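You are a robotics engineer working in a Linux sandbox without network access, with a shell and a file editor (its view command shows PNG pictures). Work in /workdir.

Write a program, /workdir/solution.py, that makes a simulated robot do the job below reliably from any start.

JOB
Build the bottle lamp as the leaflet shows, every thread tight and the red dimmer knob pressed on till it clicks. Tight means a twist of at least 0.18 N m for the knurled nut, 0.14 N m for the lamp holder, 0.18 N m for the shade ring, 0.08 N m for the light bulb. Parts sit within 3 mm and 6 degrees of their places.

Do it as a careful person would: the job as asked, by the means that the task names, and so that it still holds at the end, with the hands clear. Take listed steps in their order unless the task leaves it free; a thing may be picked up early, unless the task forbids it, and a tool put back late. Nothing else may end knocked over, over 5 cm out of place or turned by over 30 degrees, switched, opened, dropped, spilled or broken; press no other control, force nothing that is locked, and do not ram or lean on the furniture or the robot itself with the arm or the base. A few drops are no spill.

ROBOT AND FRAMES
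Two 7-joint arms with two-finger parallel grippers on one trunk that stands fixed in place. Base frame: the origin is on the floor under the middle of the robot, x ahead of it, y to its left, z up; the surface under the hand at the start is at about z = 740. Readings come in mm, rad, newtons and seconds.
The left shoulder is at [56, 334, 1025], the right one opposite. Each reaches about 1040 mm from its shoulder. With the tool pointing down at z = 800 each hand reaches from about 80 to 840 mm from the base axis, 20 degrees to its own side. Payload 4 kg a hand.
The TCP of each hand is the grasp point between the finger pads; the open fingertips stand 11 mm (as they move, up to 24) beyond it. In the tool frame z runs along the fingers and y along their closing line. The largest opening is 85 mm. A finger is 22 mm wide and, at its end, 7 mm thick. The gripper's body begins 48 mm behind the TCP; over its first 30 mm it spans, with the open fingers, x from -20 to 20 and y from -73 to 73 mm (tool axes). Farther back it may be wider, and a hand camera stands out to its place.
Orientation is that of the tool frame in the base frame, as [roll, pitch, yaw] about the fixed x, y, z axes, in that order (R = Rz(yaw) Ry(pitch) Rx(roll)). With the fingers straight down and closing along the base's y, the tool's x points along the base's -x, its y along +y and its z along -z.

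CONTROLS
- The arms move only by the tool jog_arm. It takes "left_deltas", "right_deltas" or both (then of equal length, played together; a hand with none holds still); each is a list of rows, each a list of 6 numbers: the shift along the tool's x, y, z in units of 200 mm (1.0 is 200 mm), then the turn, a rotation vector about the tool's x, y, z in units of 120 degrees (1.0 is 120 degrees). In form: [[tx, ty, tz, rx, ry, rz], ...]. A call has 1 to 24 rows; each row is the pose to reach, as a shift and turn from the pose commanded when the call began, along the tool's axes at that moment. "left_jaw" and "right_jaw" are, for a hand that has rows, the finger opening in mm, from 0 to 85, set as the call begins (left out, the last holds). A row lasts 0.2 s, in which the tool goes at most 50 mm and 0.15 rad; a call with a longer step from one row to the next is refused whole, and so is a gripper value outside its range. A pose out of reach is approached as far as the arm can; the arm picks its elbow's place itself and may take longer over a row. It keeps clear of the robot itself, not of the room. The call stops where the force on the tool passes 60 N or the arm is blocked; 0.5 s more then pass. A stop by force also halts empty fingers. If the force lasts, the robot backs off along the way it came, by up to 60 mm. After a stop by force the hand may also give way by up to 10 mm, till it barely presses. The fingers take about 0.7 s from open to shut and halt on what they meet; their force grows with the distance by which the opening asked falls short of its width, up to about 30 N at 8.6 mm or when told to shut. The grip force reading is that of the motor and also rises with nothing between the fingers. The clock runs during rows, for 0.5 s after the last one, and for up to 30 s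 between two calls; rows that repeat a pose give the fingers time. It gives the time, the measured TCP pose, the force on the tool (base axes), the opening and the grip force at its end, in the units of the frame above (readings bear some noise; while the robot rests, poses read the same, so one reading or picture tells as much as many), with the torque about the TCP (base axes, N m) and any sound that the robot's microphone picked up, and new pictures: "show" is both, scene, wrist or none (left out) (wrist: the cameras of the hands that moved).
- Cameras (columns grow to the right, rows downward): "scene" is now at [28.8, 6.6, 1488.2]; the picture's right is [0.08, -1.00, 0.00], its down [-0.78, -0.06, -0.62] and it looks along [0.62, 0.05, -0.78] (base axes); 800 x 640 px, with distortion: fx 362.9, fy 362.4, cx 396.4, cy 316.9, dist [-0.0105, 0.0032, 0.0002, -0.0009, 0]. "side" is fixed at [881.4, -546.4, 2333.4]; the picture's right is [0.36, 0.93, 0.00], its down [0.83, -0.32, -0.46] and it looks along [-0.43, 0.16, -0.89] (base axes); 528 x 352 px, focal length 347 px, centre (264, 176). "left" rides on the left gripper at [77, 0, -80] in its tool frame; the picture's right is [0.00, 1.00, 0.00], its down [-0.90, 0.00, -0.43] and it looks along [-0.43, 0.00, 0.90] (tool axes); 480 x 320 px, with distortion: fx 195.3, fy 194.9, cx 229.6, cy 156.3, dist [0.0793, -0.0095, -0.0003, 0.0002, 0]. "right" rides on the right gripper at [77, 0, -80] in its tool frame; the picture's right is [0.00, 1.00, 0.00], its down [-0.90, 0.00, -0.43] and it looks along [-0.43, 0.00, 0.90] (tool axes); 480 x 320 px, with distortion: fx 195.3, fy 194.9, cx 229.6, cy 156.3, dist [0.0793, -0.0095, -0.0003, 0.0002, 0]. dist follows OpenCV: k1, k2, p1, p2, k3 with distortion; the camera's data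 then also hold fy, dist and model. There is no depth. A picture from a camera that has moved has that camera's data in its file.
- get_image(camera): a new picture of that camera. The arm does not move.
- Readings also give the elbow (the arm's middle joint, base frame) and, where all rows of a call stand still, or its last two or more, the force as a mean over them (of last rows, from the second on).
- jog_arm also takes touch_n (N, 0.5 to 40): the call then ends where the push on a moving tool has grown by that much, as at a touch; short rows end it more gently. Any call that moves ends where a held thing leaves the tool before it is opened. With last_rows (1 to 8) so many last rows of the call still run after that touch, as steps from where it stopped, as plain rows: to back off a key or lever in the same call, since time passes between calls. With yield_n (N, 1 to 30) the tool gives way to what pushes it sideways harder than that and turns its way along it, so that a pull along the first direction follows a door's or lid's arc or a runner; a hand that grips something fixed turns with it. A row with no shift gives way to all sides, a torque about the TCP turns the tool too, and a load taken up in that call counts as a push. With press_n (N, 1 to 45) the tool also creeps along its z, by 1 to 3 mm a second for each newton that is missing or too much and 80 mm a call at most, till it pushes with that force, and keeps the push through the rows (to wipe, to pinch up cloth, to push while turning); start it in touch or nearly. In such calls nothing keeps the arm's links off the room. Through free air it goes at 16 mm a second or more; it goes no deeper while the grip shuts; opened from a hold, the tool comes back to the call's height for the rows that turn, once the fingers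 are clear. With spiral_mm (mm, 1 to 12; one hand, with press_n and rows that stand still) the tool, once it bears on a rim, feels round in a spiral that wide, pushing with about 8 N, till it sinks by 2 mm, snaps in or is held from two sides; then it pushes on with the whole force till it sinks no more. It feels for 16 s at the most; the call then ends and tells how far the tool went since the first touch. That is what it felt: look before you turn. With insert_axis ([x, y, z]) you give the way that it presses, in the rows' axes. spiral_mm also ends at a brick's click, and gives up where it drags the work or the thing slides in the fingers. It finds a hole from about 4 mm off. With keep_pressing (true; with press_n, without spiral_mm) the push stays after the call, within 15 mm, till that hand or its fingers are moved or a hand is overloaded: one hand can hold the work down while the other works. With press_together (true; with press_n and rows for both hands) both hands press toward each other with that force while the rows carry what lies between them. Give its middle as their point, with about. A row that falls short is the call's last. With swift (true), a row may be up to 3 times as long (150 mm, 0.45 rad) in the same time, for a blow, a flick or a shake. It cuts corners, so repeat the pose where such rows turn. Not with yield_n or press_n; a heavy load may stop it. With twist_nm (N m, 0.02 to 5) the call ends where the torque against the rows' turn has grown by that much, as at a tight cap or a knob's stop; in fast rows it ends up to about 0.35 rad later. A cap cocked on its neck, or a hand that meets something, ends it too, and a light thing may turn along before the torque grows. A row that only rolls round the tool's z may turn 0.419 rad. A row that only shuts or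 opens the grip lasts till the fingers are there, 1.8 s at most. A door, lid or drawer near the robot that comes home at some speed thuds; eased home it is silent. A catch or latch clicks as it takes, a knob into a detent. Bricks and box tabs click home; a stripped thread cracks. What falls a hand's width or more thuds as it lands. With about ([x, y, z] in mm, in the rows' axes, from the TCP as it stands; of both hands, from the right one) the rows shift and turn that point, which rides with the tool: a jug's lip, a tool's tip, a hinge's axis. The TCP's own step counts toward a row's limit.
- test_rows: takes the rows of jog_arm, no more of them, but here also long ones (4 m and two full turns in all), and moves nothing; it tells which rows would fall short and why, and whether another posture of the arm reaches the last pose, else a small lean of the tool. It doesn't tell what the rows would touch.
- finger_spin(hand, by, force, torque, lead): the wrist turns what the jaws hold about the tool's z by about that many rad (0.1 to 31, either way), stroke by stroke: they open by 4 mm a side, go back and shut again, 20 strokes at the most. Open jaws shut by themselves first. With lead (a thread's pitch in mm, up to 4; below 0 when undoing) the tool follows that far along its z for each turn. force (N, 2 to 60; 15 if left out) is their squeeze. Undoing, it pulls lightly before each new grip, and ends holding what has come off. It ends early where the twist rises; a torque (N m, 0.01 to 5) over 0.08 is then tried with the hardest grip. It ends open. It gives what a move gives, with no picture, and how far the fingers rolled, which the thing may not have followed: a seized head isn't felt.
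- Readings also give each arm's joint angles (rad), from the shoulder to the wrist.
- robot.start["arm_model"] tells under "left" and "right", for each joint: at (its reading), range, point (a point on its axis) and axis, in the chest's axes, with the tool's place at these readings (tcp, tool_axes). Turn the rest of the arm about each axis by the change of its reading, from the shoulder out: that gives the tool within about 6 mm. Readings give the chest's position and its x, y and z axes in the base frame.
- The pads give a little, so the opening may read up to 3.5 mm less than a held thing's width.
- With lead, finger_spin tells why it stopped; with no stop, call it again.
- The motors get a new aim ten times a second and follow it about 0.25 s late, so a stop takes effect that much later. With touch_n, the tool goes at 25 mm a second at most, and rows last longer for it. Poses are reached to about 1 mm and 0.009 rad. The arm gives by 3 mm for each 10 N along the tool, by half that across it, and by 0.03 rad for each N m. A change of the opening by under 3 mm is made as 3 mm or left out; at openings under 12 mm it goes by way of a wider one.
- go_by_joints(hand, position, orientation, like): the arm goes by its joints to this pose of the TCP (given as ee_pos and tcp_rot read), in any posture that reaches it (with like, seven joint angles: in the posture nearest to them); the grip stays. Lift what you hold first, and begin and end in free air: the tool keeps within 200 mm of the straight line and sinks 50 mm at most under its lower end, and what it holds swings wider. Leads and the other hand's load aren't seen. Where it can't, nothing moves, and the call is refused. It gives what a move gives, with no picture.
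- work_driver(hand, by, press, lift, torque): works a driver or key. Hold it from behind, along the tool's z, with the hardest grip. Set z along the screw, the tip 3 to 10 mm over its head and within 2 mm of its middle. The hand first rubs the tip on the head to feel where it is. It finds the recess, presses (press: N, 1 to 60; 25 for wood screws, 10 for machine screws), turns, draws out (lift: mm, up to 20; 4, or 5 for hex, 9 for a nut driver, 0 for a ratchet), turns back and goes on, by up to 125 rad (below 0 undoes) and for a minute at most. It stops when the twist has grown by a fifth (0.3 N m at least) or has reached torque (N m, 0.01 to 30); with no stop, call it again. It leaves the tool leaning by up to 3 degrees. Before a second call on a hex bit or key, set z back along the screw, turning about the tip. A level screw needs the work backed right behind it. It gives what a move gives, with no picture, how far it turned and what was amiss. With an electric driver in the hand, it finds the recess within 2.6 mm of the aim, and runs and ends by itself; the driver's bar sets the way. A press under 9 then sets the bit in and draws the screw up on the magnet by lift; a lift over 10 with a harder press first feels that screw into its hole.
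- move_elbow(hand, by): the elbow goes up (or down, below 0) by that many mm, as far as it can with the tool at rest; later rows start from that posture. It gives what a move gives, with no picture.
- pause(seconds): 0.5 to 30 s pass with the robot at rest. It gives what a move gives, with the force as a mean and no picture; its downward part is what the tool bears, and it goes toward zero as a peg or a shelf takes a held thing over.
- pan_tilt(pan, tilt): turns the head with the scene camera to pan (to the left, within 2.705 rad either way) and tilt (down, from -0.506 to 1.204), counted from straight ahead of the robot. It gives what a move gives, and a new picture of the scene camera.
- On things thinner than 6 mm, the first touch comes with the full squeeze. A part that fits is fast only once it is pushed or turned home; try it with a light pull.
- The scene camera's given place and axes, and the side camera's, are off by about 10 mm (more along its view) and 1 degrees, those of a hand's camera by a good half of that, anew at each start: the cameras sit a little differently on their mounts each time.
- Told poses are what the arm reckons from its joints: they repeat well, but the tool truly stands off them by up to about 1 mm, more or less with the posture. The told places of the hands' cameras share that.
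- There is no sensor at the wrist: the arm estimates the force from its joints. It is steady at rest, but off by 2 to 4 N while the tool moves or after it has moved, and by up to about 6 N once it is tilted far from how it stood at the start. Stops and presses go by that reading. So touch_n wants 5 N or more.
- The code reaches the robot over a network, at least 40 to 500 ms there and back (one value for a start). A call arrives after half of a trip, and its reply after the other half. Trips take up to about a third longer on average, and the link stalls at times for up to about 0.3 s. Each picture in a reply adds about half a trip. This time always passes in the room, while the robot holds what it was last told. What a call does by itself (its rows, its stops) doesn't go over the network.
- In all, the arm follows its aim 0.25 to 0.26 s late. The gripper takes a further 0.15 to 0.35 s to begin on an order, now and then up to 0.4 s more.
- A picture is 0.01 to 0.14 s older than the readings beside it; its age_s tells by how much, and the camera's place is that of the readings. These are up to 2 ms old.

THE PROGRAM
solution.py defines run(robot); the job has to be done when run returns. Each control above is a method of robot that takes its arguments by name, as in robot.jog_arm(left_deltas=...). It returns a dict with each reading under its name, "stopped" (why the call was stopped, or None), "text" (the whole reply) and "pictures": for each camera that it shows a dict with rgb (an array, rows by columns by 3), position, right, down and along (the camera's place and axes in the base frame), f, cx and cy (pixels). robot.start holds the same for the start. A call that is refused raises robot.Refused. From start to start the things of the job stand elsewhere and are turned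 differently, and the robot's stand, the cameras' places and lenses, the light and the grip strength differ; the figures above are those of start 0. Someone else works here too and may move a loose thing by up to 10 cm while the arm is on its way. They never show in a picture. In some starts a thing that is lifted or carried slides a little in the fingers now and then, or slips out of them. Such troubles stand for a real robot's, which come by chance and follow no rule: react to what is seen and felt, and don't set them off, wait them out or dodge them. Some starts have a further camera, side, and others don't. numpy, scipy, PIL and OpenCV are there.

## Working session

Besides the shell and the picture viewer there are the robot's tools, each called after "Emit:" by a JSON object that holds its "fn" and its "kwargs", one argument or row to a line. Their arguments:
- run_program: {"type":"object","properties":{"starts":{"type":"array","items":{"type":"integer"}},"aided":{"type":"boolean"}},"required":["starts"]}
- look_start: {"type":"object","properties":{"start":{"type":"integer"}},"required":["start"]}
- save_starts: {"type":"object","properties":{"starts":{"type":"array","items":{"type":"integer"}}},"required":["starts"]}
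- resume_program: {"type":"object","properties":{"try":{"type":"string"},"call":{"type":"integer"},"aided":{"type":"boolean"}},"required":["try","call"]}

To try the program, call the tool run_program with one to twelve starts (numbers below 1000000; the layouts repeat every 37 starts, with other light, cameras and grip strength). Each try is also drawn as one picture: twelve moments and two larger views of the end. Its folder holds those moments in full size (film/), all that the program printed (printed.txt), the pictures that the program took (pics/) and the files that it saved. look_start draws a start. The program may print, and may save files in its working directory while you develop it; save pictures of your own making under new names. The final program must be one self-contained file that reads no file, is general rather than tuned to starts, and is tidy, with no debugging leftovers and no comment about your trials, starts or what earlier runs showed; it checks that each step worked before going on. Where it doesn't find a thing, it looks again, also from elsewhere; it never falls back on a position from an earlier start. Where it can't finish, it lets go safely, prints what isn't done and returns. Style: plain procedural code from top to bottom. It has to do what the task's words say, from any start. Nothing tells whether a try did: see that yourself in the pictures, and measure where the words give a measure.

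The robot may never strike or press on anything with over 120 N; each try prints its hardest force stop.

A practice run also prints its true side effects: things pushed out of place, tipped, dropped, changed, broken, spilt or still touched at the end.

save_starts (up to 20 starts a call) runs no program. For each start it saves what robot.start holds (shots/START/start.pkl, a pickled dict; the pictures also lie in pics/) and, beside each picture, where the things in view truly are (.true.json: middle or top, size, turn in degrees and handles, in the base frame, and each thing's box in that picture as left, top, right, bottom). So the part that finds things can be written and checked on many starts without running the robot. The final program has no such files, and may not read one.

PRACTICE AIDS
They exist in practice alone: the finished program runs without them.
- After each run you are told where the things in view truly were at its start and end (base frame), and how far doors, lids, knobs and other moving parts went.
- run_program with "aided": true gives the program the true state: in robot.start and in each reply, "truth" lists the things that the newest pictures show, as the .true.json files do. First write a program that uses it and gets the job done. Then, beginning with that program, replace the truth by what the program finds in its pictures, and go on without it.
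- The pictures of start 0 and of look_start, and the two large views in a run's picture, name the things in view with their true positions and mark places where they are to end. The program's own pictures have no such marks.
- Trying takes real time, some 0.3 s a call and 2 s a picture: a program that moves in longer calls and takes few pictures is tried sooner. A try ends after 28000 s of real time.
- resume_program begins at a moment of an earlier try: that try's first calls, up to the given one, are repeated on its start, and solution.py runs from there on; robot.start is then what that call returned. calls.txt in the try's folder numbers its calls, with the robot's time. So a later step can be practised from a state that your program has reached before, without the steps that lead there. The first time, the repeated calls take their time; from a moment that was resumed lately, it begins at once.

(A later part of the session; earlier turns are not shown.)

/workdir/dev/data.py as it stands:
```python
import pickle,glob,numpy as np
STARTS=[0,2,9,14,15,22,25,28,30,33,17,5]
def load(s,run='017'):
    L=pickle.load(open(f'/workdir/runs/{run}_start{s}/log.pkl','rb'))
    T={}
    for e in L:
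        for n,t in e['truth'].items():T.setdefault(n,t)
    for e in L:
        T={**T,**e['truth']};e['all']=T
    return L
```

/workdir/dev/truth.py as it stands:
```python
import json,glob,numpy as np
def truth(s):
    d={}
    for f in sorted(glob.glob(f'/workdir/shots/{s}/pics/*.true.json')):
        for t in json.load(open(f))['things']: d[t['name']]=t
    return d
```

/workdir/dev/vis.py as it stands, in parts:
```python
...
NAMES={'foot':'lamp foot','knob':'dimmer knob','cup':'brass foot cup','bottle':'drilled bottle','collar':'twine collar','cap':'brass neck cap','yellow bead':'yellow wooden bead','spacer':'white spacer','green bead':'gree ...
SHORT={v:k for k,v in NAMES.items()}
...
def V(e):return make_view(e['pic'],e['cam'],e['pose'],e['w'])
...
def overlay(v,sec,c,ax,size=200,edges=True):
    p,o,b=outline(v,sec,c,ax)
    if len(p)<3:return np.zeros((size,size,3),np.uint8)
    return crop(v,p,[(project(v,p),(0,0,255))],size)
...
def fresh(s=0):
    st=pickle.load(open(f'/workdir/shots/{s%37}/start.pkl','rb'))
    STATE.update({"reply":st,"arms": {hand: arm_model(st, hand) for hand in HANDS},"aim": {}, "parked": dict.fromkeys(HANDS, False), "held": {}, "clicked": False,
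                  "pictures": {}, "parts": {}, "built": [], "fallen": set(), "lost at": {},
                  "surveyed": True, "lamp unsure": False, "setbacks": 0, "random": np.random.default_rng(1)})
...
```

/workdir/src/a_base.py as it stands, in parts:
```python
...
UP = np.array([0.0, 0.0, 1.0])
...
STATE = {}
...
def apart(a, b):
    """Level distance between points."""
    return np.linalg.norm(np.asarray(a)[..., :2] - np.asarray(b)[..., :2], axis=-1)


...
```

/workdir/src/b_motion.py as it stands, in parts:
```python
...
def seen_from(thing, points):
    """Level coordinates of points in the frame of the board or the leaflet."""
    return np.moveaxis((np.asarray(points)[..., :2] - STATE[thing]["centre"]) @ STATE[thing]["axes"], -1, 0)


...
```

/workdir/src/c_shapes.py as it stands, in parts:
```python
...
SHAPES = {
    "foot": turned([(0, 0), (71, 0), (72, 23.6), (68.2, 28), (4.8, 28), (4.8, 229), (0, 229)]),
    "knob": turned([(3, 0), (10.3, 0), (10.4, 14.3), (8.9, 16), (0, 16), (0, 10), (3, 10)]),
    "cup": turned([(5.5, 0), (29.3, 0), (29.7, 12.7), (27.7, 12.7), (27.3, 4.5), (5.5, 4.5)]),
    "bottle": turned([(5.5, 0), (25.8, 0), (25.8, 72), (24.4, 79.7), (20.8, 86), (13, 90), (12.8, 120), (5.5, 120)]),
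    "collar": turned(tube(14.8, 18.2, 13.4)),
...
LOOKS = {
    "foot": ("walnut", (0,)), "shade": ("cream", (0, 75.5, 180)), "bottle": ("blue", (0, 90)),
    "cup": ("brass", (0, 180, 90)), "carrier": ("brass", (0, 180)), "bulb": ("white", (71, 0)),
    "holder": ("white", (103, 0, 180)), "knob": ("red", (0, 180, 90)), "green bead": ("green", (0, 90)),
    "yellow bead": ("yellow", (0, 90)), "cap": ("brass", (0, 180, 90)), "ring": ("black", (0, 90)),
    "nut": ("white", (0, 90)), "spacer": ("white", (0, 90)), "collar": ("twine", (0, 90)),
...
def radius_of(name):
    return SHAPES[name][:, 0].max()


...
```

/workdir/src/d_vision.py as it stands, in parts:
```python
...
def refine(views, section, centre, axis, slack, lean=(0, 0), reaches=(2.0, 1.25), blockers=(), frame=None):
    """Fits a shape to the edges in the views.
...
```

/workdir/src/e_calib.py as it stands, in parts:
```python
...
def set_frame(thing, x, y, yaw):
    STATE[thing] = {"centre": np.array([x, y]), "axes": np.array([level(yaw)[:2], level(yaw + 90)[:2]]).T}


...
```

View /workdir/runs/018_start5/film.png

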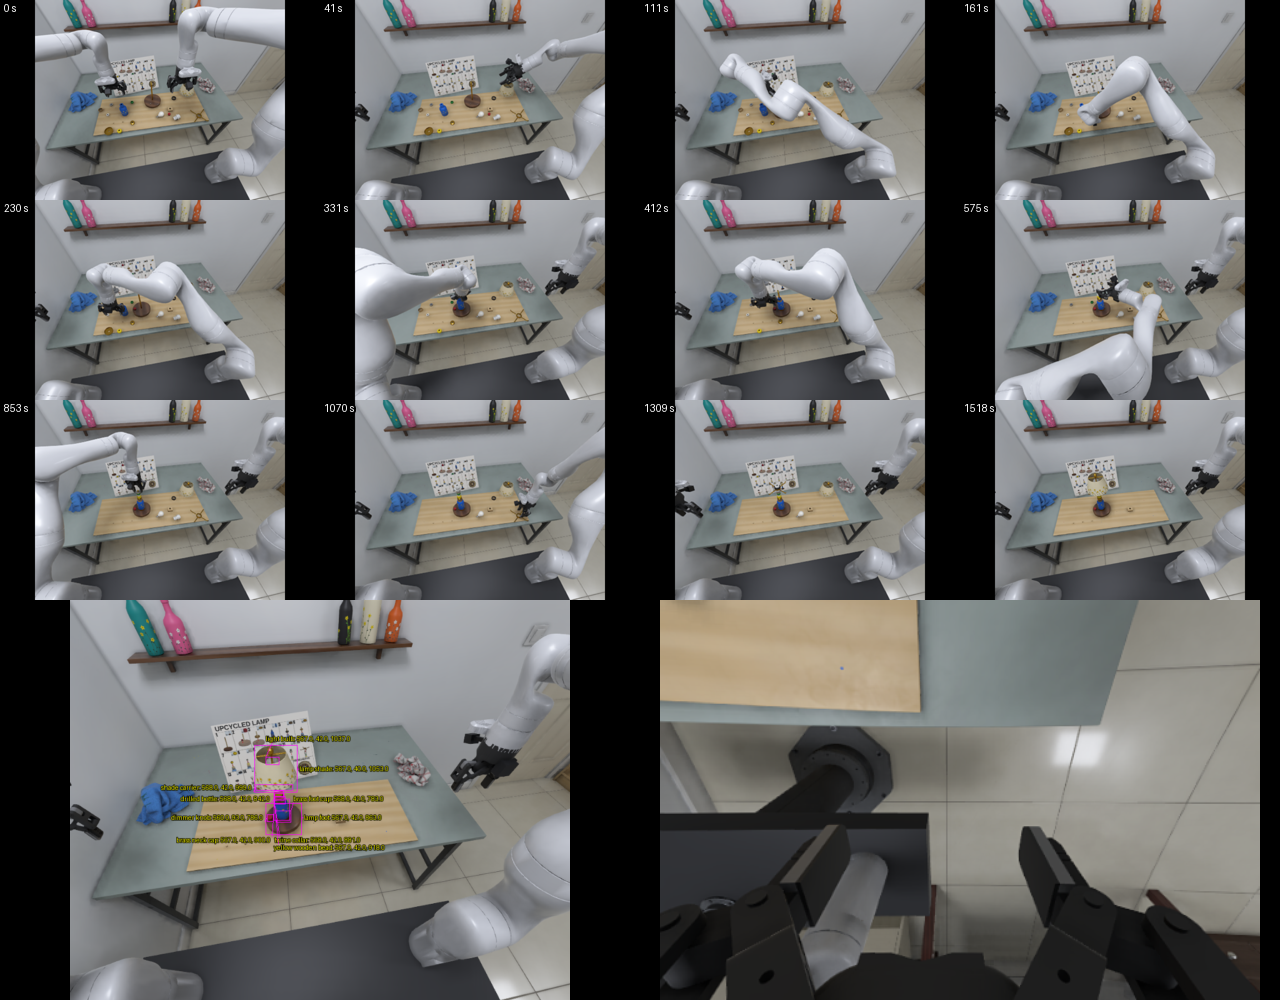

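```bash
cd /workdir && cat > dev/d.sh <<'EOF'
#!/bin/bash
# dev/d.sh run start from-time to-time
awk -v a=${3:-0} -v b=${4:-99999} '$1+0>=a && $1+0<=b && $1 ~ /^[0-9]+$/' /workdir/runs/$1_start$2/detail.txt | sed -e "s/the force on the tool changed by as much as was asked//; s/jog_arm //; s/stopped in //; s/ (left hand)://; s/ (right hand)://; s/{'touch_n': 6.0}/touch/; s/ it sank and bears again, or is held from two sides/sank/; s/the [a-z]* tool went since the first touch://; s/\[\] //; s/score -1.00 //; s/  */ /g; s/the twist at the wrist rose to the torque asked for/TWIST/" | cut -c1-200
EOF
chmod +x dev/d.sh; dev/d.sh 018 0 50 1000
```

```text
 82 look #8 r [531. -90. 965.] [80. 60. 0.] 
 82 inspect foot score 0.77 err [-0.5 1.1 0.5] tilt 0(0) 
 84 look #9 r [546. -10. 930.] [80. 45. -0.] 
 84 find_shaft True 52.7 at 4 4.0 
 84 STEP knob 0
 86 look #10 r [727. 27. 802.] [80. 60. -0.] 
 86 inspect knob score 0.89 err [0.7 1.7 0. ] tilt 0(0) 
 86 plan_grasp plan_placing left merit -8.0 phi 30 tool [-90. 30. 0.] jaw 37 
 98 look #11 l [740. 101. 805.] [-90. 30. -0.] 
 98 track True knob score 0.93 err [0.3 1.1 0. ] tilt 0(0) 
 103 grip True w 20.8 
 106 look #12 l [630. 113. 828.] [-116. 30. -0.] 
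 106 see_hold knob moved [ 0.4 -0. 0.3] 0.0 deg err [0.3 0.8 0.1] tilt 0(0)
 106 see_lamp err [0.3 1.3 0.5] tilt 0(0) 
 106 find_shaft True 51.0 at 2 4.0 
 108 touch row 7 [615.5, 85.7, 812.7] F [-2.3, 2.1, 1.8] w 20.8
 110 {'press_n': 20.0, 'spiral_mm': 4.0} row 3sank [' [0.0, 0.4, -6.7]'] [615.6, 86.3, 805.3] F [-3.3, 2.5, 0.0] w 20.8
 113 {'press_n': 32.0} [616.2, 86.8, 803.8] F [-11.4, 7.7, 23.8] w 20.8
 114 {'press_n': 45.0} [616.4, 86.9, 803.8] F [-16.6, 10.5, 42.6] w 20.8
 116 press_knob False underside 776.8 
 120 look #13 l [629. 113. 828.] [-104. 30. 0.] 
 120 see_hold knob moved [ 0.3 0. -0.8] 0.0 deg err [-0.5 1.3 -1. ] tilt 0(0)
 120 see_lamp err [0.1 0.5 0.5] tilt 0(0) 
 120 find_shaft True 52.2 at 12 11.0 
 122 touch row 8 [621.0, 100.6, 804.1] F [-1.1, 1.2, 2.4] w 20.8
 125 {'press_n': 20.0, 'spiral_mm': 4.0} row 3sank [' [-2.1, 0.9, 0.1]'] [619.2, 101.3, 804.1] F [-0.1, -0.5, 2.2] w 20.8
 132 {'press_n': 32.0} [619.7, 101.1, 803.9] F [-8.5, 4.2, 27.8] w 20.8
 134 {'press_n': 45.0} [619.9, 101.1, 803.7] F [-13.9, 6.9, 44.9] w 20.8
 135 press_knob False underside 777.6 
 140 look #14 l [637. 127. 828.] [-108. 30. 0.] 
 140 see_hold knob moved [-0. -0. 0.] 0.1 deg err [-0.1 0.8 0.3] tilt 0(0)
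 140 see_lamp err [0.3 0.5 0.5] tilt 0(0) 
 140 find_shaft False False 21.0 
 140 FAILED knob its shaft is not to be seen ['fit_part', 'put_on', 'line_up']
 151 touch row 9 [463.0, 38.7, 776.3] F [2.4, 0.0, 1.0] w 20.8
 156 set_down left 
 156 STEP knob 1
 160 look #15 l [476. 34. 839.] [-40. -10. -0.] 
 160 inspect knob score 0.91 err [0.6 1. 0. ] tilt 0(0) 
 160 plan_grasp plan_placing left merit -4.7 phi 30 tool [10. 30. 0.] jaw 37 
 165 look #16 l [460. 44. 806.] [10. 30. 0.] 
 165 track True knob score 0.74 err [ 0.3 -0.1 0. ] tilt 0(0) 
 171 grip True w 20.8 
 179 look #17 l [646. 137. 829.] [-98. 30. 0.] 
 179 see_hold knob moved [-0.3 0. -0.4] 2.3 deg err [0.5 0.4 0.6] tilt 2(0)
 179 see_lamp err [1.1 1.1 0.5] tilt 0(0) 
 179 find_shaft True 50.7 at 20 21.0 
 182 touch row 7 [628.9, 117.8, 813.3] F [-1.8, 0.6, 1.2] w 20.8
 184 {'press_n': 20.0, 'spiral_mm': 4.0} row 3sank [' [-1.1, 1.5, -7.6]'] [627.8, 119.2, 805.8] F [0.0, 0.8, 3.0] w 20.8
 188 {'press_n': 32.0} ['heard: snap'] [628.2, 119.3, 804.3] F [-9.1, 4.0, 26.6] w 20.8
 189 press_knob True underside 777.2 
 194 look #18 l [639. 183. 826.] [-100. 60. -0.] 
 194 see_lamp err [-0.2 0.8 0.5] tilt 0(0) 
 194 see_on_lamp rise -1.3 knob err [-1.6 -1. 0. ] tilt 0(0) true [777.0, 793.0] 
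 194 STEP cup 0
 198 look #19 l [609. 284. 857.] [-80. -10. 0.] 
 198 inspect cup score 0.82 err [0.3 2. 0.4] tilt 0(0) 
 198 plan_grasp plan_placing left merit -14.4 phi 50 tool [-110. 50. 0.] jaw 75 
 203 look #20 l [606. 318. 802.] [-110. 50. 0.] 
 203 track True cup score 0.73 err [-0.1 0.5 1.7] tilt 1(0) 
 203 plan_grasp plan_placing left merit -13.3 phi 50 tool [-108. 50. 1.] jaw 75 
 205 look #21 l [604. 317. 798.] [-108. 50. 0.] 
 205 track True cup score 0.71 err [-0.2 0.4 0.4] tilt 0(0) 
 205 plan_grasp plan_placing left merit -14.4 phi 50 tool [-100. 50. 0.] jaw 75 
 207 look #22 l [604. 318. 800.] [-100. 50. 0.] 
 207 track True cup score 0.78 err [-0.3 0.5 0.4] tilt 0(0) 
 213 grip True w 58.9 
 224 look #23 l [ 614. 112. 1041.] [55. 50. -0.] 
 224 see_hold cup moved [ 0.4 -0. 1. ] 1.0 deg err [0.2 0.8 0.1] tilt 1(0)
 224 see_lamp err [0.2 0.7 0.5] tilt 0(0) 
 226 touch row 10 [575.0, 88.9, 974.2] F [3.7, 0.4, -1.5] w 57.9
 234 touch row 12 [574.7, 88.1, 800.2] F [3.1, -1.4, 0.1] w 57.6
 237 lower_part True underside 778.6 
 241 look #24 l [538. 23. 847.] [60. 60. -0.] 
 241 see_lamp err [1. 0.3 0.5] tilt 0(0) 
 241 see_on_lamp rise 1.1 cup err [-0. 0.3 0.4] tilt 0(0) true [777.0, 790.0] 
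 241 STEP bottle 0
 246 look #25 l [510. 162. 954.] [-80. -10. 0.] 
 246 inspect bottle score 0.79 err [0.7 1.6 0. ] tilt 0(0) 
 246 plan_grasp plan_placing left merit -4.0 phi 30 tool [-70. 30. 0.] jaw 42 
 251 look #26 l [499. 227. 905.] [-70. 30. -0.] 
 251 track True bottle score 0.77 err [-0.3 0.7 0. ] tilt 0(0) 
 257 grip True w 25.3 
 262 look #27 l [ 496. 94. 1112.] [25. 30. -0.] 
 262 see_hold bottle moved [ 1. 0. -1.9] 0.4 deg err [0.2 1.1 2.8] tilt 0(0) !!
 262 see_lamp err [0.9 1.8 0.5] tilt 0(0) 
 271 touch row 19 [574.8, 93.8, 900.9] F [1.2, -3.1, 1.6] w 25.3
 275 touch row 2 [574.8, 93.9, 900.9] F [1.4, -3.1, 1.9] w 25.3
 276 {'press_n': 8.0, 'spiral_mm': 4.0} [' [-0.5, -1.8, -0.1]'] [574.4, 92.0, 900.7] F [2.5, 1.0, 5.9] w 25.3
 293 touch row 2 [574.1, 92.3, 900.8] F [3.4, 0.8, 0.1] w 25.3
 294 {'press_n': 8.0, 'spiral_mm': 4.0} [' [-0.3, 1.0, 0.0]'] [573.9, 93.1, 900.6] F [2.1, -1.8, 5.4] w 25.3
 312 touch row 2 [574.0, 92.9, 900.6] F [1.1, 1.2, 0.4] w 25.3
 313 lower_part False underside 784.5 
 317 look #28 l [ 496. 94. 1110.] [39. 30. 0.] 
 317 see_hold bottle moved [-1.5 -0. 0.6] 1.3 deg err [-0.3 0.6 2.3] tilt 1(1)
 317 see_lamp err [0.9 1. 0.5] tilt 0(0) 
 325 touch row 17 [575.4, 92.1, 911.6] F [-0.2, -1.7, -1.7] w 25.3
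 329 touch row 4 [575.4, 92.0, 900.8] F [0.6, -1.3, 0.3] w 25.3
 331 lower_part True underside 783.5 
 340 look #29 l [524. 76. 986.] [-160. -10. -0.] 
 340 see_lamp err [1. 0.1 0.5] tilt 0(0) 
 340 see_on_lamp rise 2.2 bottle err [ 1. 0.1 -0.5] tilt 0(0) true [782.0, 902.0] 
 340 STEP collar 0
 344 look #30 l [598. 385. 844.] [-100. -10. 0.] 
 344 inspect collar score 0.76 err [ 1.2 1.5 -0.3] tilt 0(0) 
 344 plan_grasp plan_placing left merit -9.8 phi 30 tool [-90. 30. 0.] jaw 52 
 347 look #31 l [599. 408. 805.] [-90. 30. 0.] 
 347 track True collar score 0.73 err [0.3 0.2 1.7] tilt 1(0) 
 347 plan_grasp plan_placing left merit -5.8 phi 30 tool [-31. 29. -0.] jaw 52 
 350 look #32 l [598. 403. 805.] [-30. 29. -0.] 
 350 track True collar score 0.67 err [0.2 0.3 1.4] tilt 1(0) 
 355 grip True w 36.5 
 360 look #33 l [ 602. 138. 1017.] [-116. 30. -0.] 
 360 see_hold collar moved [-1.5 -0.1 2.2] 1.1 deg err [ 0.5 0.9 -0.9] tilt 1(1)
 360 see_lamp err [1.1 0.9 0.5] tilt 0(0) 
 368 lower_part True underside 873.9 
 375 look #34 l [599. 95. 969.] [ -0. -10. 0.] 
 375 see_lamp err [0.5 1. 0.5] tilt 0(0) 
 375 see_on_lamp rise -1.3 collar err [-0.5 1. -0.8] tilt 0(2) true [873.0, 889.0] 
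 375 STEP cap 0
 380 look #35 l [705. 221. 844.] [-140. -10. 0.] 
 380 inspect cap score 0.88 err [2.4 1.4 0.5] tilt 0(0) !! 
 380 plan_grasp plan_placing left merit -12.6 phi 30 tool [70. 30. 0.] jaw 50 
 390 look #36 l [718. 228. 806.] [70. 30. 0.] 
 390 track True cap score 0.92 err [0.6 0.6 3.4] tilt 0(0) !! 
 390 plan_grasp plan_placing left merit -5.9 phi 30 tool [-39. 30. 0.] jaw 50 
 398 look #37 l [714. 235. 805.] [-38. 30. -0.] 
 398 track True cap score 0.74 err [0.1 0.6 0.5] tilt 0(0) 
 398 plan_grasp plan_placing left merit -12.6 phi 30 tool [-50. 30. 0.] jaw 50 
 400 look #38 l [714. 236. 805.] [-50. 30. 0.] 
 400 track True cap score 0.95 err [-0.1 0.5 0.5] tilt 0(0) 
 405 grip True w 32.6 
 410 look #39 l [ 536. 119. 1018.] [-0. 30. 0.] 
 410 see_hold cap moved [ 0.2 0. -0.3] 2.2 deg err [ 0.4 0.7 -0.1] tilt 2(0)
 410 see_lamp err [0.9 0.5 0.5] tilt 0(0) 
 412 touch row 6 [573.1, 94.6, 993.5] F [2.1, 0.5, -0.3] w 32.6
 414 touch row 7 [572.9, 95.2, 970.4] F [1.4, -1.9, -1.1] w 32.6
 416 touch row 11 [572.8, 95.3, 919.7] F [1.0, -1.4, 2.3] w 32.6
 419 lower_part True underside 894.2 
 427 look #40 l [562. 89. 988.] [-160. -10. 0.] 
 427 see_lamp err [1.5 0.5 0.5] tilt 0(0) 
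 427 see_on_lamp rise 1.7 cap err [1.5 0.5 0. ] tilt 0(0) true [894.0, 907.0] 
 427 STEP yellow bead 0
 431 look #41 l [482. 390. 845.] [-80. -10. 0.] 
 431 inspect yellow bead score 0.87 err [0.3 1.5 0. ] tilt 0(0) 
 431 plan_grasp plan_placing left merit -1.1 phi 30 tool [100. 30. 0.] jaw 48 
 441 look #42 l [480. 400. 806.] [100. 30. -0.] 
 441 track True yellow bead score 0.82 err [0.5 0.6 0. ] tilt 0(0) 
 446 grip True w 31.7 
 451 look #43 l [ 531. 93. 1019.] [15. 31. -0.] 
 451 see_hold yellow bead moved [ 1.2 0. -1.9] 0.8 deg err [ 0.8 -0.4 1.7] tilt 0(0)
 451 see_lamp err [1.4 0.9 0.5] tilt 0(0) 
 453 touch row 4 [576.0, 94.7, 1003.6] F [0.4, -0.6, -0.4] w 31.7
 454 {'press_n': 8.0, 'spiral_mm': 4.0} [' [1.3, 1.2, -1.5]'] [576.3, 95.5, 931.7] F [0.7, -1.2, 8.7] w 30.4
 480 lower_part True underside 907.7 
 490 look #44 l [ 564. 90. 1002.] [-160. -10. -0.] 
 490 see_lamp err [1.4 1.1 0.5] tilt 0(0) 
 490 see_on_lamp rise None yellow bead score 0.80 err [-1.7 -0.4 3.7] tilt 6(0) !! true [907.0, 929.0] 
 490 FAILED yellow bead it does not sit right on the lamp ['fit_part']
 490 STEP yellow bead 1
 491 look #45 l [ 564. 90. 1001.] [-160. -10. -0.] 
 491 see_lamp err [1.1 1.3 0.5] tilt 0(0) 
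 491 see_on_lamp rise None yellow bead score 0.82 err [-1.6 -0.2 3.2] tilt 6(0) !! true [907.0, 929.0] 
 493 look #46 l [ 574. 79. 1006.] [-100. -10. -0.] 
 493 inspect yellow bead score 0.83 err [ 0.1 -1.5 3.3] tilt 4(0) !! 
 493 plan_grasp plan_placing left merit 3.0 phi 30 tool [14. 34. 1.] jaw 48 
 498 look #47 l [572. 92. 969.] [14. 34. 1.] 
 498 track True yellow bead score 0.83 err [ 0.7 -0.1 1.9] tilt 5(0) 
 498 plan_grasp plan_placing right merit 3.6 phi 30 tool [102. 35. 0.] jaw 48 
 507 look #48 r [581. 85. 968.] [102. 35. 0.] 
 507 track True yellow bead score 0.76 err [ 0.2 -0. 1.6] tilt 6(0) !! 
 514 grip True w 32.0 
 518 look #49 r [ 548. 78. 1017.] [32. 30. 0.] 
 518 see_hold yellow bead moved [ 0.7 -0. -0.5] 6.7 deg err [0.3 0. 1.7] tilt 7(6)
 518 see_lamp err [0.4 0.8 0.5] tilt 0(0) 
 521 look #50 r [ 536. 65. 1016.] [62. 37. 1.] 
 521 see_hold yellow bead moved [-0.1 -0. 0. ] 0.5 deg err [-0.6 0.2 2.1] tilt 0(1)
 521 see_lamp err [-0.2 1.3 0.5] tilt 0(0) 
 523 touch row 4 [574.8, 88.5, 1000.4] F [-0.2, 0.6, 2.5] w 32.0
 524 {'press_n': 8.0, 'spiral_mm': 4.0} row 3sank [' [0.1, -0.7, -69.1]'] [574.8, 87.5, 931.4] F [0.5, 0.3, 2.2] w 32.0
 531 touch row 2 [575.0, 87.8, 931.4] F [0.6, -0.4, 1.8] w 32.0
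 532 {'press_n': 8.0, 'spiral_mm': 4.0} [' [-1.7, -2.4, -0.8]'] [573.2, 85.4, 930.7] F [4.6, 8.5, 10.0] w 31.7
 550 lower_part True underside 908.1 
 557 look #51 r [ 563. 102. 1003.] [160. -10. 0.] 
 557 see_lamp err [ 0. -0.2 0.5] tilt 0(0) 
 557 see_on_lamp rise None yellow bead score 0.83 err [-2.5 1. 2.5] tilt 3(0) !! true [907.0, 929.0] 
 557 FAILED yellow bead it does not sit right on the lamp ['fit_part']
 557 STEP yellow bead 2
 558 look #52 r [ 563. 101. 1002.] [160. -10. 0.] 
 558 see_lamp err [0.6 0. 0.5] tilt 0(0) 
 558 see_on_lamp rise None yellow bead score 0.80 err [-1.6 1. 2.4] tilt 4(0) true [907.0, 929.0] 
 564 look #53 r [613. 32. 965.] [120. 60. 0.] 
 564 inspect yellow bead score 0.84 err [-0.5 0.9 0.5] tilt 7(0) !! 
 564 plan_grasp plan_placing right merit 4.0 phi 30 tool [120. 23. -1.] jaw 48 
 567 look #54 r [580. 90. 967.] [120. 22. -1.] 
 567 track True yellow bead score 0.86 err [-0.3 0.4 1.6] tilt 7(0) !! 
 574 grip True w 31.7 
 578 look #55 r [ 559. 51. 1017.] [110. 30. -0.] 
 578 see_hold yellow bead moved [ 1.1 -0. -1. ] 2.5 deg err [-0.1 0.6 3.3] tilt 3(7) !!
 578 see_lamp err [ 0.1 -0.6 0.5] tilt 0(0) 
 580 touch row 18 [581.2, 88.7, 932.7] F [2.0, -0.7, 2.0] w 30.7
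 584 touch row 2 [581.4, 89.0, 932.7] F [1.7, -0.5, 2.2] w 30.7
 586 {'press_n': 8.0, 'spiral_mm': 4.0} [' [1.8, 2.5, 0.5]'] [583.1, 91.6, 933.2] F [-7.6, -6.8, 11.5] w 30.4
 603 touch row 2 [582.6, 91.2, 933.0] F [-3.3, -3.8, 3.4] w 30.4
 604 {'press_n': 8.0, 'spiral_mm': 4.0} row 3sank [' [-2.2, -1.1, -0.6]'] [581.0, 90.0, 932.5] F [-4.1, -2.5, 2.1] w 30.4
 616 touch row 2 [581.0, 89.8, 932.4] F [-3.9, -1.6, 3.6] w 30.4
 617 lower_part False underside 909.3 
 622 look #56 r [ 548. 77. 1016.] [50. 28. -0.] 
 622 see_hold yellow bead moved [ 0.3 -0. 0.3] 1.7 deg err [-0.5 -0.2 2.1] tilt 1(0)
 622 see_lamp err [0.7 0.7 0.5] tilt 0(0) 
 624 touch row 4 [574.2, 90.6, 1000.6] F [-0.5, -0.8, 0.2] w 30.4
 626 {'press_n': 8.0, 'spiral_mm': 4.0} row 3sank [' [-0.1, -0.6, -68.8]'] [574.1, 89.8, 932.0] F [0.4, -0.1, 1.9] w 30.4
 632 touch row 2 [574.1, 89.9, 932.0] F [0.2, 0.4, 2.3] w 30.4
 633 {'press_n': 8.0, 'spiral_mm': 4.0} row 3sank [' [-1.6, 0.5, -0.2]'] [572.5, 90.6, 931.7] F [1.7, -0.7, 0.4] w 30.4
 640 touch row 2 [572.5, 90.7, 931.5] F [1.3, -0.8, 1.1] w 30.4
 642 lower_part True underside 908.8 
 648 look #57 r [ 564. 103. 1002.] [160. -10. 0.] 
 648 see_lamp err [-0.5 0.3 0.5] tilt 0(0) 
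 648 see_on_lamp rise None yellow bead score 0.81 err [-2.5 1.2 2.7] tilt 3(0) !! true [907.0, 929.0] 
 648 FAILED yellow bead it does not sit right on the lamp ['fit_part']
 648 STEP yellow bead 3
 650 look #58 r [ 562. 102. 1002.] [160. -10. 0.] 
 650 see_lamp err [-0.8 0.1 0.5] tilt 0(0) 
 650 see_on_lamp rise None yellow bead score 0.83 err [-2. 0.8 1.9] tilt 2(0) true [907.0, 929.0] 
 651 look #59 r [ 560. 105. 1004.] [160. -10. 0.] 
 651 inspect yellow bead score 0.83 err [-2.3 1. 2.7] tilt 3(0) !! 
 651 plan_grasp plan_placing right merit 11.8 phi 30 tool [ 2. 33. 1.] jaw 48 
 657 look #60 r [568. 97. 968.] [ 2. 33. 1.] 
 657 track True yellow bead score 0.80 err [ 0.1 -0. 0.4] tilt 6(0) !! 
 657 plan_grasp plan_placing right merit 7.1 phi 20 tool [17. 26. 0.] jaw 48 
 659 look #61 r [572. 94. 967.] [17. 26. 0.] 
 659 track True yellow bead score 0.77 err [ 0.6 0. -0. ] tilt 5(0) !! 
 664 grip True w 31.4 
 668 look #62 r [ 559. 123. 1017.] [-7. 20. 0.] 
 668 see_hold yellow bead moved [-0. -0. -0.8] 7.7 deg err [-0.6 -0.5 0.5] tilt 8(5)
 668 see_lamp err [ 0.1 -0.7 0.5] tilt 0(0) 
 673 look #63 r [ 595. 64. 1018.] [97. 28. 1.] 
 673 see_hold yellow bead moved [ 1.4 0. -1.2] 0.4 deg err [0.1 0.8 4.9] tilt 0(2) !!
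 673 see_lamp err [0.7 0.9 0.5] tilt 0(0) 
 675 touch row 4 [579.8, 91.4, 1000.2] F [1.3, 0.2, 0.5] w 30.7
 676 {'press_n': 8.0, 'spiral_mm': 4.0} row 3sank [' [-0.1, -0.6, -70.3]'] [579.9, 91.3, 930.7] F [0.5, 0.3, 2.3] w 30.7
 683 touch row 2 [579.9, 91.2, 930.7] F [0.5, 0.7, 2.2] w 30.7
 685 {'press_n': 8.0, 'spiral_mm': 4.0} [' [2.0, 0.2, 0.1]'] [581.7, 91.4, 930.7] F [-7.5, 0.5, 7.2] w 30.4
 702 touch row 2 [581.1, 91.0, 930.4] F [-2.1, 0.0, 1.8] w 30.4
 703 {'press_n': 8.0, 'spiral_mm': 4.0} row 3sank [' [-2.6, -2.4, 0.7]'] [578.2, 88.4, 930.6] F [4.3, 4.4, -0.5] w 30.4
 711 touch row 2 [579.5, 90.3, 930.3] F [3.4, 4.6, 0.8] w 30.4
 712 lower_part False underside 909.3 
 718 look #64 r [ 547. 84. 1014.] [-7. 27. 1.] 
 718 see_hold yellow bead moved [-2.2 0. -1.7] 3.2 deg err [ 0. -0.6 -1.1] tilt 3(1)
 718 see_lamp err [ 0.9 -1. 0.5] tilt 0(0) 
 721 touch row 5 [575.8, 95.9, 998.3] F [-1.5, 0.9, 2.3] w 30.4
 722 {'press_n': 8.0, 'spiral_mm': 4.0} row 3sank [' [-1.7, 1.2, -68.7]'] [574.1, 96.9, 929.6] F [-1.4, -0.2, 2.4] w 30.1
 744 touch row 2 [573.9, 97.1, 929.6] F [-1.9, -0.4, 1.7] w 30.1
 746 {'press_n': 8.0, 'spiral_mm': 4.0} [' [-2.5, -5.1, 1.7]'] [571.5, 92.1, 931.1] F [1.8, 9.7, 10.7] w 30.1
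 763 touch row 2 [572.1, 95.5, 930.2] F [1.1, 3.9, 0.0] w 30.1
 764 {'press_n': 8.0, 'spiral_mm': 4.0} [' [2.2, 2.6, 0.3]'] [575.4, 99.4, 929.9] F [-7.5, -7.2, 10.9] w 30.4
 781 touch row 2 [573.7, 97.8, 929.3] F [-3.3, -2.2, 2.7] w 30.4
 782 lower_part False underside 909.0 
 785 look #65 r [ 551. 113. 1013.] [-22. 30. 1.] 
 785 see_hold yellow bead moved [ 2.1 -0. -2.2] 2.6 deg err [ 0.6 -0.9 1.6] tilt 3(2)
 785 see_lamp err [ 0.9 -0.5 0.5] tilt 0(0) 
 788 touch row 18 [573.3, 98.8, 929.8] F [-0.4, 1.0, 1.9] w 30.1
 792 touch row 2 [574.0, 99.2, 929.4] F [0.3, 0.4, 2.3] w 30.1
 793 {'press_n': 8.0, 'spiral_mm': 4.0} [' [0.7, 1.4, 0.0]'] [574.8, 100.8, 929.3] F [1.2, -2.0, 8.1] w 30.1
 810 touch row 2 [574.6, 100.7, 929.5] F [2.0, -1.0, 2.5] w 30.1
 811 {'press_n': 8.0, 'spiral_mm': 4.0} row 3 the force on the tool passed its limit at 60 N (the readings are [' [-2.2, -0.6, 2.0]'] [572.4, 100.2, 931.3] F [5.4, 3.8, -1.0] w 30.4
 824 touch row 3 [574.3, 100.9, 929.8] F [1.1, 0.1, 0.7] w 30.4
 826 lower_part False underside 912.7 
 828 FAILED yellow bead it does not go down to its seat ['fit_part', 'put_on']
 830 touch row 8 [474.4, 202.3, 774.9] F [-0.6, 1.4, 1.4] w 30.4
 835 set_down right 
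 835 STEP yellow bead 4
 843 look #66 r [464. 196. 853.] [-160. -10. -0.] 
 843 inspect yellow bead score 0.88 err [-1.1 -0.9 0. ] tilt 0(0) 
 843 plan_grasp plan_placing right merit 11.3 phi 30 tool [90. 30. 0.] jaw 48 
 848 look #67 r [481. 196. 806.] [90. 30. 0.] 
 848 track True yellow bead score 0.92 err [-0.4 -1. 0. ] tilt 0(0) 
 854 grip True w 32.0 
 859 look #68 r [ 548. 79. 1046.] [35. 30. -0.] 
 859 see_hold yellow bead moved [ 1.5 -0. -1.1] 1.1 deg err [0.5 0.2 1. ] tilt 1(0)
 859 see_lamp err [ 0.6 -0.9 0.5] tilt 0(0) 
 865 touch row 1 [575.6, 94.7, 933.4] F [0.5, 0.9, 1.9] w 32.0
 866 lower_part True underside 908.3 
 873 look #69 r [ 564. 103. 1002.] [160. -10. 0.] 
 873 see_lamp err [ 0. -0.4 0.5] tilt 0(0) 
 873 see_on_lamp rise 2.4 yellow bead err [ 0. 0.6 -0.5] tilt 0(0) true [907.0, 929.0] 
 873 STEP spacer 0
 883 look #70 r [517. 380. 795.] [80. 60. 0.] 
 883 inspect spacer score 0.68 err [-0.2 -0.1 0. ] tilt 0(0) 
 883 plan_grasp plan_placing left merit -12.2 phi 0 tool [-40. -0. 0.] jaw 38 
 894 look #71 l [529. 445. 805.] [-40. 0. 0.] 
 894 track True spacer score 0.75 err [0.2 0.3 0. ] tilt 0(0) 
 899 grip True w 21.1 
 905 look #72 l [ 608. 97. 1019.] [99. 0. 0.] 
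 905 see_hold spacer moved [-1.7 0. 1.5] 0.2 deg err [ 0.7 -0.6 -1.6] tilt 0(1)
 905 FAILED spacer the lamp is not where it was ['fit_part', 'put_on', 'line_up', 'see_lamp']
 914 touch row 9 [463.5, 40.7, 774.8] F [0.1, -0.1, 0.3] w 21.1
 919 set_down left 
 921 look #73 l [ 519. -6. 1003.] [-120. -10. 0.] 
 921 inspect foot score 0.77 err [ 6. 50.6 0.5] tilt 0(0) !! 
 929 look #74 l [489. 65. 921.] [20. 45. 0.] 
 936 look #75 l [ 454. 49. 1002.] [-180. -10. 0.] 
 936 inspect foot score 0.48 err [0.3 0.5 0.5] tilt 0(0) 
 936 hunt foot 
 936 STEP spacer 1
 939 look #76 l [458. 28. 832.] [-120. -10. 0.] 
 939 inspect spacer score 0.69 err [1.6 0.6 0. ] tilt 0(0) 
 939 plan_grasp plan_placing right merit -8.4 phi 30 tool [-60. 30. 0.] jaw 38 
 950 look #77 r [461. 46. 808.] [-60. 30. 0.] 
 950 track True spacer score 0.71 err [-0.3 0.3 2.7] tilt 10(0) !! 
 950 plan_grasp plan_placing left merit -3.1 phi 20 tool [-54. 10. 0.] jaw 38 
 959 look #78 l [461. 41. 805.] [-54. 10. 0.] 
 959 track True spacer score 0.70 err [ 0.7 -0.1 1.7] tilt 3(0) 
 959 plan_grasp plan_placing right merit -5.5 phi 30 tool [-67. 27. 0.] jaw 38 
 968 look #79 r [461. 44. 806.] [-67. 27. -0.] 
 968 track True spacer score 0.86 err [-0. 0.5 0. ] tilt 0(0) 
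 974 grip True w 22.1 
 980 look #80 r [ 556. 18. 1020.] [42. 30. 0.] 
 980 see_hold spacer moved [ 0.9 0. -1.4] 3.3 deg err [0.1 0.3 1.2] tilt 3(0)
 980 see_lamp err [-0.1 -0.4 0.5] tilt 0(0) 
 984 touch row 5 [570.3, 42.7, 1003.0] F [-0.5, 0.5, 0.9] w 22.1
 985 {'press_n': 8.0, 'spiral_mm': 4.0} [' [-0.8, -1.2, -0.7]'] [568.7, 42.7, 954.8] F [7.0, 4.6, 9.0] w 22.1
```

```bash
cd /workdir && dev/d.sh 018 9 50 170; echo ...; dev/d.sh 018 9 1380 2100 | grep -v "see_lamp\| look #"; grep -h -i "snap\|pop" runs/01[0-7]*/printed.txt runs/00*/printed.txt | cut -c1-220 | head
```

```text
 83 look #8 r [540. -47. 966.] [80. 60. -0.] 
 83 inspect foot score 0.82 err [0.6 0.1 0.5] tilt 0(0) 
 84 look #9 r [554. 35. 929.] [80. 45. 1.] 
 84 find_shaft True 52.8 at 99 99.0 
 84 STEP knob 0
 88 look #10 r [706. -10. 839.] [160. -10. -0.] 
 88 inspect knob score 0.93 err [0.2 0.7 0. ] tilt 0(0) 
 88 plan_grasp plan_placing left merit -8.0 phi 30 tool [20. 30. 0.] jaw 37 
 99 look #11 l [715. -18. 806.] [20. 30. -0.] 
 99 track True knob score 0.87 err [-0.2 0.7 0. ] tilt 0(0) 
 104 grip True w 20.4 
 114 look #12 l [589. 194. 829.] [-135. 30. -0.] 
 114 see_hold knob moved [-0.1 -0.3 -0.5] 0.0 deg err [0.2 0.4 0.7] tilt 0(0)
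 114 see_lamp err [ 0.7 -0.1 0.5] tilt 0(0) 
 114 find_shaft True 50.9 at 101 99.0 
 116 touch row 8 [562.7, 178.1, 806.2] F [3.6, 0.4, 2.8] w 20.4
 119 {'press_n': 20.0, 'spiral_mm': 4.0} row 3sank [' [1.1, 1.1, 0.1]'] [564.1, 179.5, 806.2] F [0.6, -1.7, 1.2] w 20.4
 128 {'press_n': 32.0} ['heard: snap'] [563.8, 179.2, 804.4] F [-7.7, 3.1, 29.4] w 20.4
 129 press_knob True underside 777.6 
 138 look #13 l [598. 206. 915.] [ 40. -10. -0.] 
 138 see_lamp err [0.3 1. 0.5] tilt 0(0) 
 138 see_on_lamp rise -1.9 knob err [-1.6 -1.1 0. ] tilt 0(0) true [777.0, 793.0] 
 138 STEP cup 0
 143 look #14 l [582. 438. 858.] [-80. -10. -0.] 
 143 inspect cup score 0.74 err [-0.5 -0.1 0.4] tilt 0(0) 
 143 plan_grasp plan_placing left merit -13.1 phi 60 tool [-80. 60. 0.] jaw 75 
 148 look #15 l [576. 478. 798.] [-80. 60. 0.] 
 148 track True cup score 0.74 err [-0.5 -0.3 0.4] tilt 0(0) 
 153 grip True w 58.8 
 165 look #16 l [ 512. 85. 1011.] [66. 60. -0.] 
 165 see_hold cup moved [ 0.2 -0. -0.1] 0.3 deg err [ 0.2 -0.8 0.1] tilt 1(0)
 165 see_lamp err [-0.7 -0.3 0.5] tilt 0(0) 
...
 1380 finger_spin {} TWIST ['fingers rolled: 0.297'] [567.9, 131.7, 985.5] F [1.2, -1.0, 0.7] w 38.9
 1404 screw_down True 
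 1408 see_on_lamp rise 0.2 nut err [-0.2 -0.4 0.2] tilt 0(0) true [957.0, 968.0] 
 1408 STEP holder 0
 1415 inspect holder score 0.36 err [-2.2 1. -1.6] tilt 103(82) !! 
 1415 plan_grasp plan_placing right merit -15.1 phi 90 tool [-39. -13. 0.] jaw 44 
 1423 track True holder score 0.30 err [-1.6 1.2 -1.6] tilt 103(82) !! 
 1430 grip True w 27.3 
 1441 see_hold holder moved [ 0.8 -0. -3.2] 23.7 deg err [ 0. -1.3 0.6] tilt 24(18) !!
 1442 see_hold holder moved [-0.9 -0. 0.3] 2.5 deg err [-0.2 -0.2 0.9] tilt 3(6)
 1445 touch row 4 [572.3, 119.4, 1015.5] F [-0.9, -4.3, 0.1] w 27.3
 1447 lower_part True underside 975.4 
 1451 see_on_lamp rise 4.2 holder err [ 0.5 0.5 -0.8] tilt 0(0) true [975.0, 1027.0] 
 1461 finger_spin {} ['fingers rolled: 12.497'] [569.0, 131.3, 1021.3] F [-0.5, 0.3, 1.6] w 41.2
 1511 finger_spin {} TWIST ['fingers rolled: 5.794'] [567.2, 131.3, 1021.1] F [1.2, 0.2, -0.4] w 41.2
 1553 screw_down True 
 1560 see_on_lamp rise 0.5 holder err [0.4 0.6 0.5] tilt 0(0) true [970.0, 1022.0] 
 1560 STEP carrier 0
 1565 inspect carrier score 0.75 err [-0.4 0.8 0.6] tilt 0(0) 
 1565 plan_grasp plan_placing left merit -12.1 phi 10 tool [18. 10. 0.] jaw 57 
 1568 track True carrier score 0.80 err [-0.4 0.9 0.6] tilt 0(0) 
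 1573 grip True w 42.0 
 1578 see_hold carrier moved [ 1. -0. -1.8] 0.4 deg err [ 0.6 -0.3 2.4] tilt 1(0)
 1581 touch row 9 [566.4, 132.5, 1017.0] F [0.5, 0.4, 2.6] w 42.0
 1584 touch row 2 [566.3, 132.6, 1017.0] F [1.3, -0.1, 2.3] w 42.0
 1585 lower_part True underside 994.3 
 1591 see_on_lamp rise 0.1 carrier err [ 1.4 -0.5 -0.4] tilt 0(0) true [992.0, 1005.0] 
 1591 STEP ring 0
 1598 inspect ring score 0.63 err [ 0.6 0.1 -0.1] tilt 0(0) 
 1598 plan_grasp plan_placing left merit -9.3 phi 20 tool [80. 20. 0.] jaw 56 
 1606 track True ring score 0.59 err [ 0.3 0.2 -0.1] tilt 0(0) 
 1612 grip True w 39.7 
 1619 see_hold ring moved [-0.1 -0. -0.2] 4.6 deg err [-0.3 0.4 0.2] tilt 5(0) !!
 1622 touch row 6 [567.4, 133.7, 1032.6] F [1.9, -0.6, 1.2] w 39.7
 1624 lower_part True underside 1007.2 
 1629 see_on_lamp rise 4.5 ring err [ 0.2 -0.4 -1.6] tilt 0(0) true [1007.0, 1019.0] 
 1636 finger_spin {} ['fingers rolled: 12.497'] [568.2, 132.3, 1028.3] F [0.7, -0.4, -0.8] w 58.8
 1689 finger_spin {} TWIST ['fingers rolled: 6.475'] [568.2, 132.0, 1026.4] F [0.0, -0.5, 1.2] w 57.5
 1741 screw_down True 
 1745 see_on_lamp rise None ring score 0.72 err [-1.9 -1.2 1.4] tilt 8(0) !! true [1001.0, 1013.0] 
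 1745 FAILED ring it is not screwed home yet ['fit_part']
 1745 STEP ring 1
 1751 see_on_lamp rise -1.0 ring err [ 0.6 1.2 -0.1] tilt 0(0) true [1001.0, 1013.0] 
 1758 finger_spin {} TWIST ['fingers rolled: 0.035'] [569.0, 131.7, 1026.5] F [1.1, -0.2, 3.0] w 59.6
 1771 screw_down True 
 1774 see_on_lamp rise -0.6 ring err [-0.1 -0.5 -0.1] tilt 0(0) true [1001.0, 1013.0] 
 1774 STEP bulb 0
 1783 inspect bulb score 0.78 err [-0.5 1.7 4.2] tilt 82(72) !! 
 1783 plan_grasp plan_placing left merit -5.2 phi 80 tool [-45. -2. 0.] jaw 58 
 1788 track True bulb score 0.80 err [ 0.1 -0.2 0.9] tilt 71(72) 
 1788 plan_grasp plan_placing left merit -4.0 phi 70 tool [-42. -1. 0.] jaw 58 
 1790 track True bulb score 0.80 err [ 0.3 -0.2 0.9] tilt 71(72) 
 1795 grip True w 41.2 
 1803 see_hold bulb moved [0.7 0.1 2.5] 9.9 deg err [-0. -1.7 0.8] tilt 10(2) !!
 1805 see_hold bulb moved [ 0.2 0.2 -0.6] 0.1 deg err [ 0.5 -1.9 0.8] tilt 0(11) !!
 1808 touch row 5 [568.6, 142.7, 1076.4] F [-0.1, 0.9, 1.2] w 41.2
 1810 {'press_n': 8.0, 'spiral_mm': 4.0} row 3sank [' [1.8, -5.1, -8.9]'] [570.2, 137.7, 1067.1] F [0.3, 0.4, 2.2] w 41.2
 1816 touch row 2 [570.1, 137.8, 1067.1] F [-0.3, -0.5, 1.2] w 41.2
 1817 lower_part True underside 1013.2 
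 1821 see_on_lamp rise 9.0 bulb err [-0.1 -0.4 -0.5] tilt 0(0) true [1011.0, 1080.0] 
 1830 finger_spin {} ['fingers rolled: 12.497'] [568.2, 132.4, 1064.7] F [1.0, -0.2, -0.1] w 60.1
 1880 finger_spin {} TWIST ['fingers rolled: 5.62'] [567.9, 132.1, 1063.4] F [-0.1, 0.9, -0.4] w 59.6
 1924 screw_down True 
 1931 see_on_lamp rise 0.5 bulb err [-0.2 0.8 1. ] tilt 0(0) true [1003.0, 1072.0] 
 1931 STEP shade 0
 1934 inspect shade score 0.39 err [-3.4 1.6 0. ] tilt 0(0) !! 
 1934 plan_grasp plan_placing left merit -1.3 phi 30 tool [-56. 30. 0.] jaw 34 
 1942 track False shade score 0.39 err [ 24.6 -77.4 0. ] tilt 0(0) !! 
 1942 FAILED shade it is no longer where it was ['fit_part', 'put_on', 'fetch', 'pick']
 1942 STEP shade 1
 1947 inspect shade none 
 1957 inspect shade score 0.38 err [-1.3 4. 0. ] tilt 0(0) !! 
 1957 hunt shade 
 1957 plan_grasp plan_placing left merit 1.8 phi 20 tool [-75. 20. 0.] jaw 34 
 1965 track False shade score 0.38 err [-1.3 4. 0. ] tilt 0(0) !! 
 1965 FAILED shade it is no longer where it was ['fit_part', 'put_on', 'fetch', 'pick']
 1965 STEP shade 2
 1970 inspect shade score 0.37 err [-4.3 0.4 0. ] tilt 0(0) !! 
 1970 plan_grasp plan_placing left merit 6.0 phi 30 tool [-66. 30. 0.] jaw 34 
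 1976 track False shade score 0.37 err [-4.3 0.4 0. ] tilt 0(0) !! 
 1976 FAILED shade it is no longer where it was ['fit_part', 'put_on', 'fetch', 'pick']
 1976 STEP shade 3
 1984 inspect shade score 0.36 err [-3.4 0.9 0. ] tilt 0(0) !! 
 1984 plan_grasp plan_placing left merit 9.5 phi 20 tool [-76. 20. 0.] jaw 34 
 1992 track False shade score 0.36 err [-3.4 0.9 0. ] tilt 0(0) !! 
 1992 FAILED shade it is no longer where it was ['fit_part', 'put_on', 'fetch', 'pick']
 1992 STEP shade 4
 1997 inspect shade score 0.34 err [-4.9 0.1 0. ] tilt 0(0) !! 
 1997 plan_grasp plan_placing left merit 8.2 phi 30 tool [24. 30. 0.] jaw 34 
 2005 track False shade score 0.34 err [-4.9 0.1 0. ] tilt 0(0) !! 
 2005 FAILED shade it is no longer where it was ['fit_part', 'put_on', 'fetch', 'pick']
 2005 STEP shade 5
 2012 inspect shade score 0.35 err [-4.3 -0.1 0. ] tilt 0(0) !! 
 2012 plan_grasp plan_placing left merit 9.6 phi 30 tool [-75. 30. 0.] jaw 34 
 2017 track True shade score 0.22 err [-0.6 -0. 0. ] tilt 0(0) 
 2022 grip True w 17.6 
 2029 see_hold shade moved [-0.4 0.1 0.2] 0.2 deg err [-0.4 -0. -0.7] tilt 0(0)
 2033 touch row 7 [563.7, 132.1, 1181.6] F [-0.3, 1.5, -0.3] w 17.6
 2035 touch row 14 [564.2, 132.2, 1117.7] F [1.4, 2.3, 2.1] w 17.6
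 2039 lower_part True underside 994.7 
 2046 see_on_lamp rise None shade score 0.48 err [ 2.1 -3.8 -6.4] tilt 1(0) !! true [995.0, 1111.0] 
 2046 FAILED shade it does not sit right on the lamp ['fit_part']
 2046 STEP shade 6
 2049 see_on_lamp rise None shade score 0.47 err [ 0.8 -4.3 -6.3] tilt 1(0) !! true [995.0, 1111.0] 
 2052 inspect shade score 0.49 err [ 0.4 0. -4.6] tilt 1(0) !! 
 2052 plan_grasp plan_placing left merit 10.6 phi 30 tool [-39. 31. 0.] jaw 34 
 2056 track False shade score 0.49 err [ 0.4 0. -4.6] tilt 1(0) !! 
 2056 FAILED shade it is no longer where it was ['fit_part', 'put_on', 'fetch', 'pick']
 2056 STEP shade 7
 2059 see_on_lamp rise -4.7 shade err [ 0.1 -1.1 0. ] tilt 0(0) true [995.0, 1111.0] 
 2059 STEP hands 0
     >> heard: snap
     >> heard: snap
```

```bash
cd /workdir && cat > tmp/t.py <<'EOF'
exec(open('/workdir/dev/vis.py').read())
from truth import truth
for s in range(37):
    T=truth(s);b=T['lamp project board'];set_frame('board',*b['centre'][:2],b['yaw']+90);out=[]
    for n in LOOKS:
        t=T.get(NAMES[n])
        if t is None:out.append('no '+n);continue
        if min(abs(t['tilt']-x) for x in LOOKS[n][1])>2 or (t['tilt'] and n not in('bulb','holder')) or (t['tilt']==0 and t['foot_top_z'][0]!=749):
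            near=min((apart(np.array(t['centre']),np.array(u['centre']))-radius_of(SHORT[m]),SHORT[m]) for m,u in T.items() if m in SHORT and m!=NAMES[n])
            out.append('%s t%d at %s z%s near %s %.0f'%(n,t['tilt'],seen_from('board',np.array(t['centre'])).round(),t['foot_top_z'],near[1],near[0]))
    if out:print(s,' | '.join(out))
EOF
python3 tmp/t.py
```

```text
2 shade t6 at [ 148. -384.] z[738.0, 873.0] near holder 179 | ring t26 at [-174.  -61.] z[737.0, 770.0] near bulb 101
3 ring t27 at [174. -79.] z[737.0, 771.0] near knob 72
4 shade t7 at [ 143. -380.] z[736.0, 876.0] near bulb 172 | ring t23 at [-176. -211.] z[737.0, 769.0] near holder 119
6 ring t19 at [ 179. -121.] z[738.0, 766.0] near bulb 79
7 ring t26 at [ 174. -213.] z[736.0, 771.0] near shade 81
9 holder t82 at [-180. -164.] z[732.0, 791.0] near carrier 112Traceback (most recent call last):
  File "/workdir/tmp/t.py", line 4, in <module>
    T=truth(s);b=T['lamp project board'];set_frame('board',*b['centre'][:2],b['yaw']+90);out=[]
                 ~^^^^^^^^^^^^^^^^^^^^^^
KeyError: 'lamp project board'
```

```bash
cd /workdir && cat >> dev/vis.py <<'EOF'
def runlog(run,s):return pickle.load(open(f'/workdir/runs/{run}_start{s}/log.pkl','rb'))
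def adopt(e,s=0):
    import copy
    fresh(s);STATE.update({k:copy.deepcopy(v) for k,v in e['state'].items() if v is not None});return V(e)
def true_place(e,n):
    t=e['all'][NAMES[n]];c=np.array(t['centre'],float)
    if n=='carrier':c[2]-=2.2
    return c,t['tilt']
EOF
cat > tmp/t2.py <<'EOF'
exec(open('/workdir/dev/vis.py').read())
ims=[]
for s,k,n in [(0,41,'yellow bead'),(0,42,'yellow bead'),(0,44,'yellow bead'),(0,53,'yellow bead'),(5,43,'yellow bead'),(5,49,'green bead'),(5,50,'green bead'),(5,52,'green bead')]:
    e=runlog('018',s)[k];v=adopt(e);c,t=true_place(e,n)
    c=refine([v],SHAPES[n],c,UP,(2,2,0))[0]
    ims.append(overlay(v,SHAPES[n],c,UP,300))
cv2.imwrite('tmp/a.png',np.vstack([np.hstack(ims[:4]),np.hstack(ims[4:])]))
EOF
python3 tmp/t2.py
```

```text
(no output)
```

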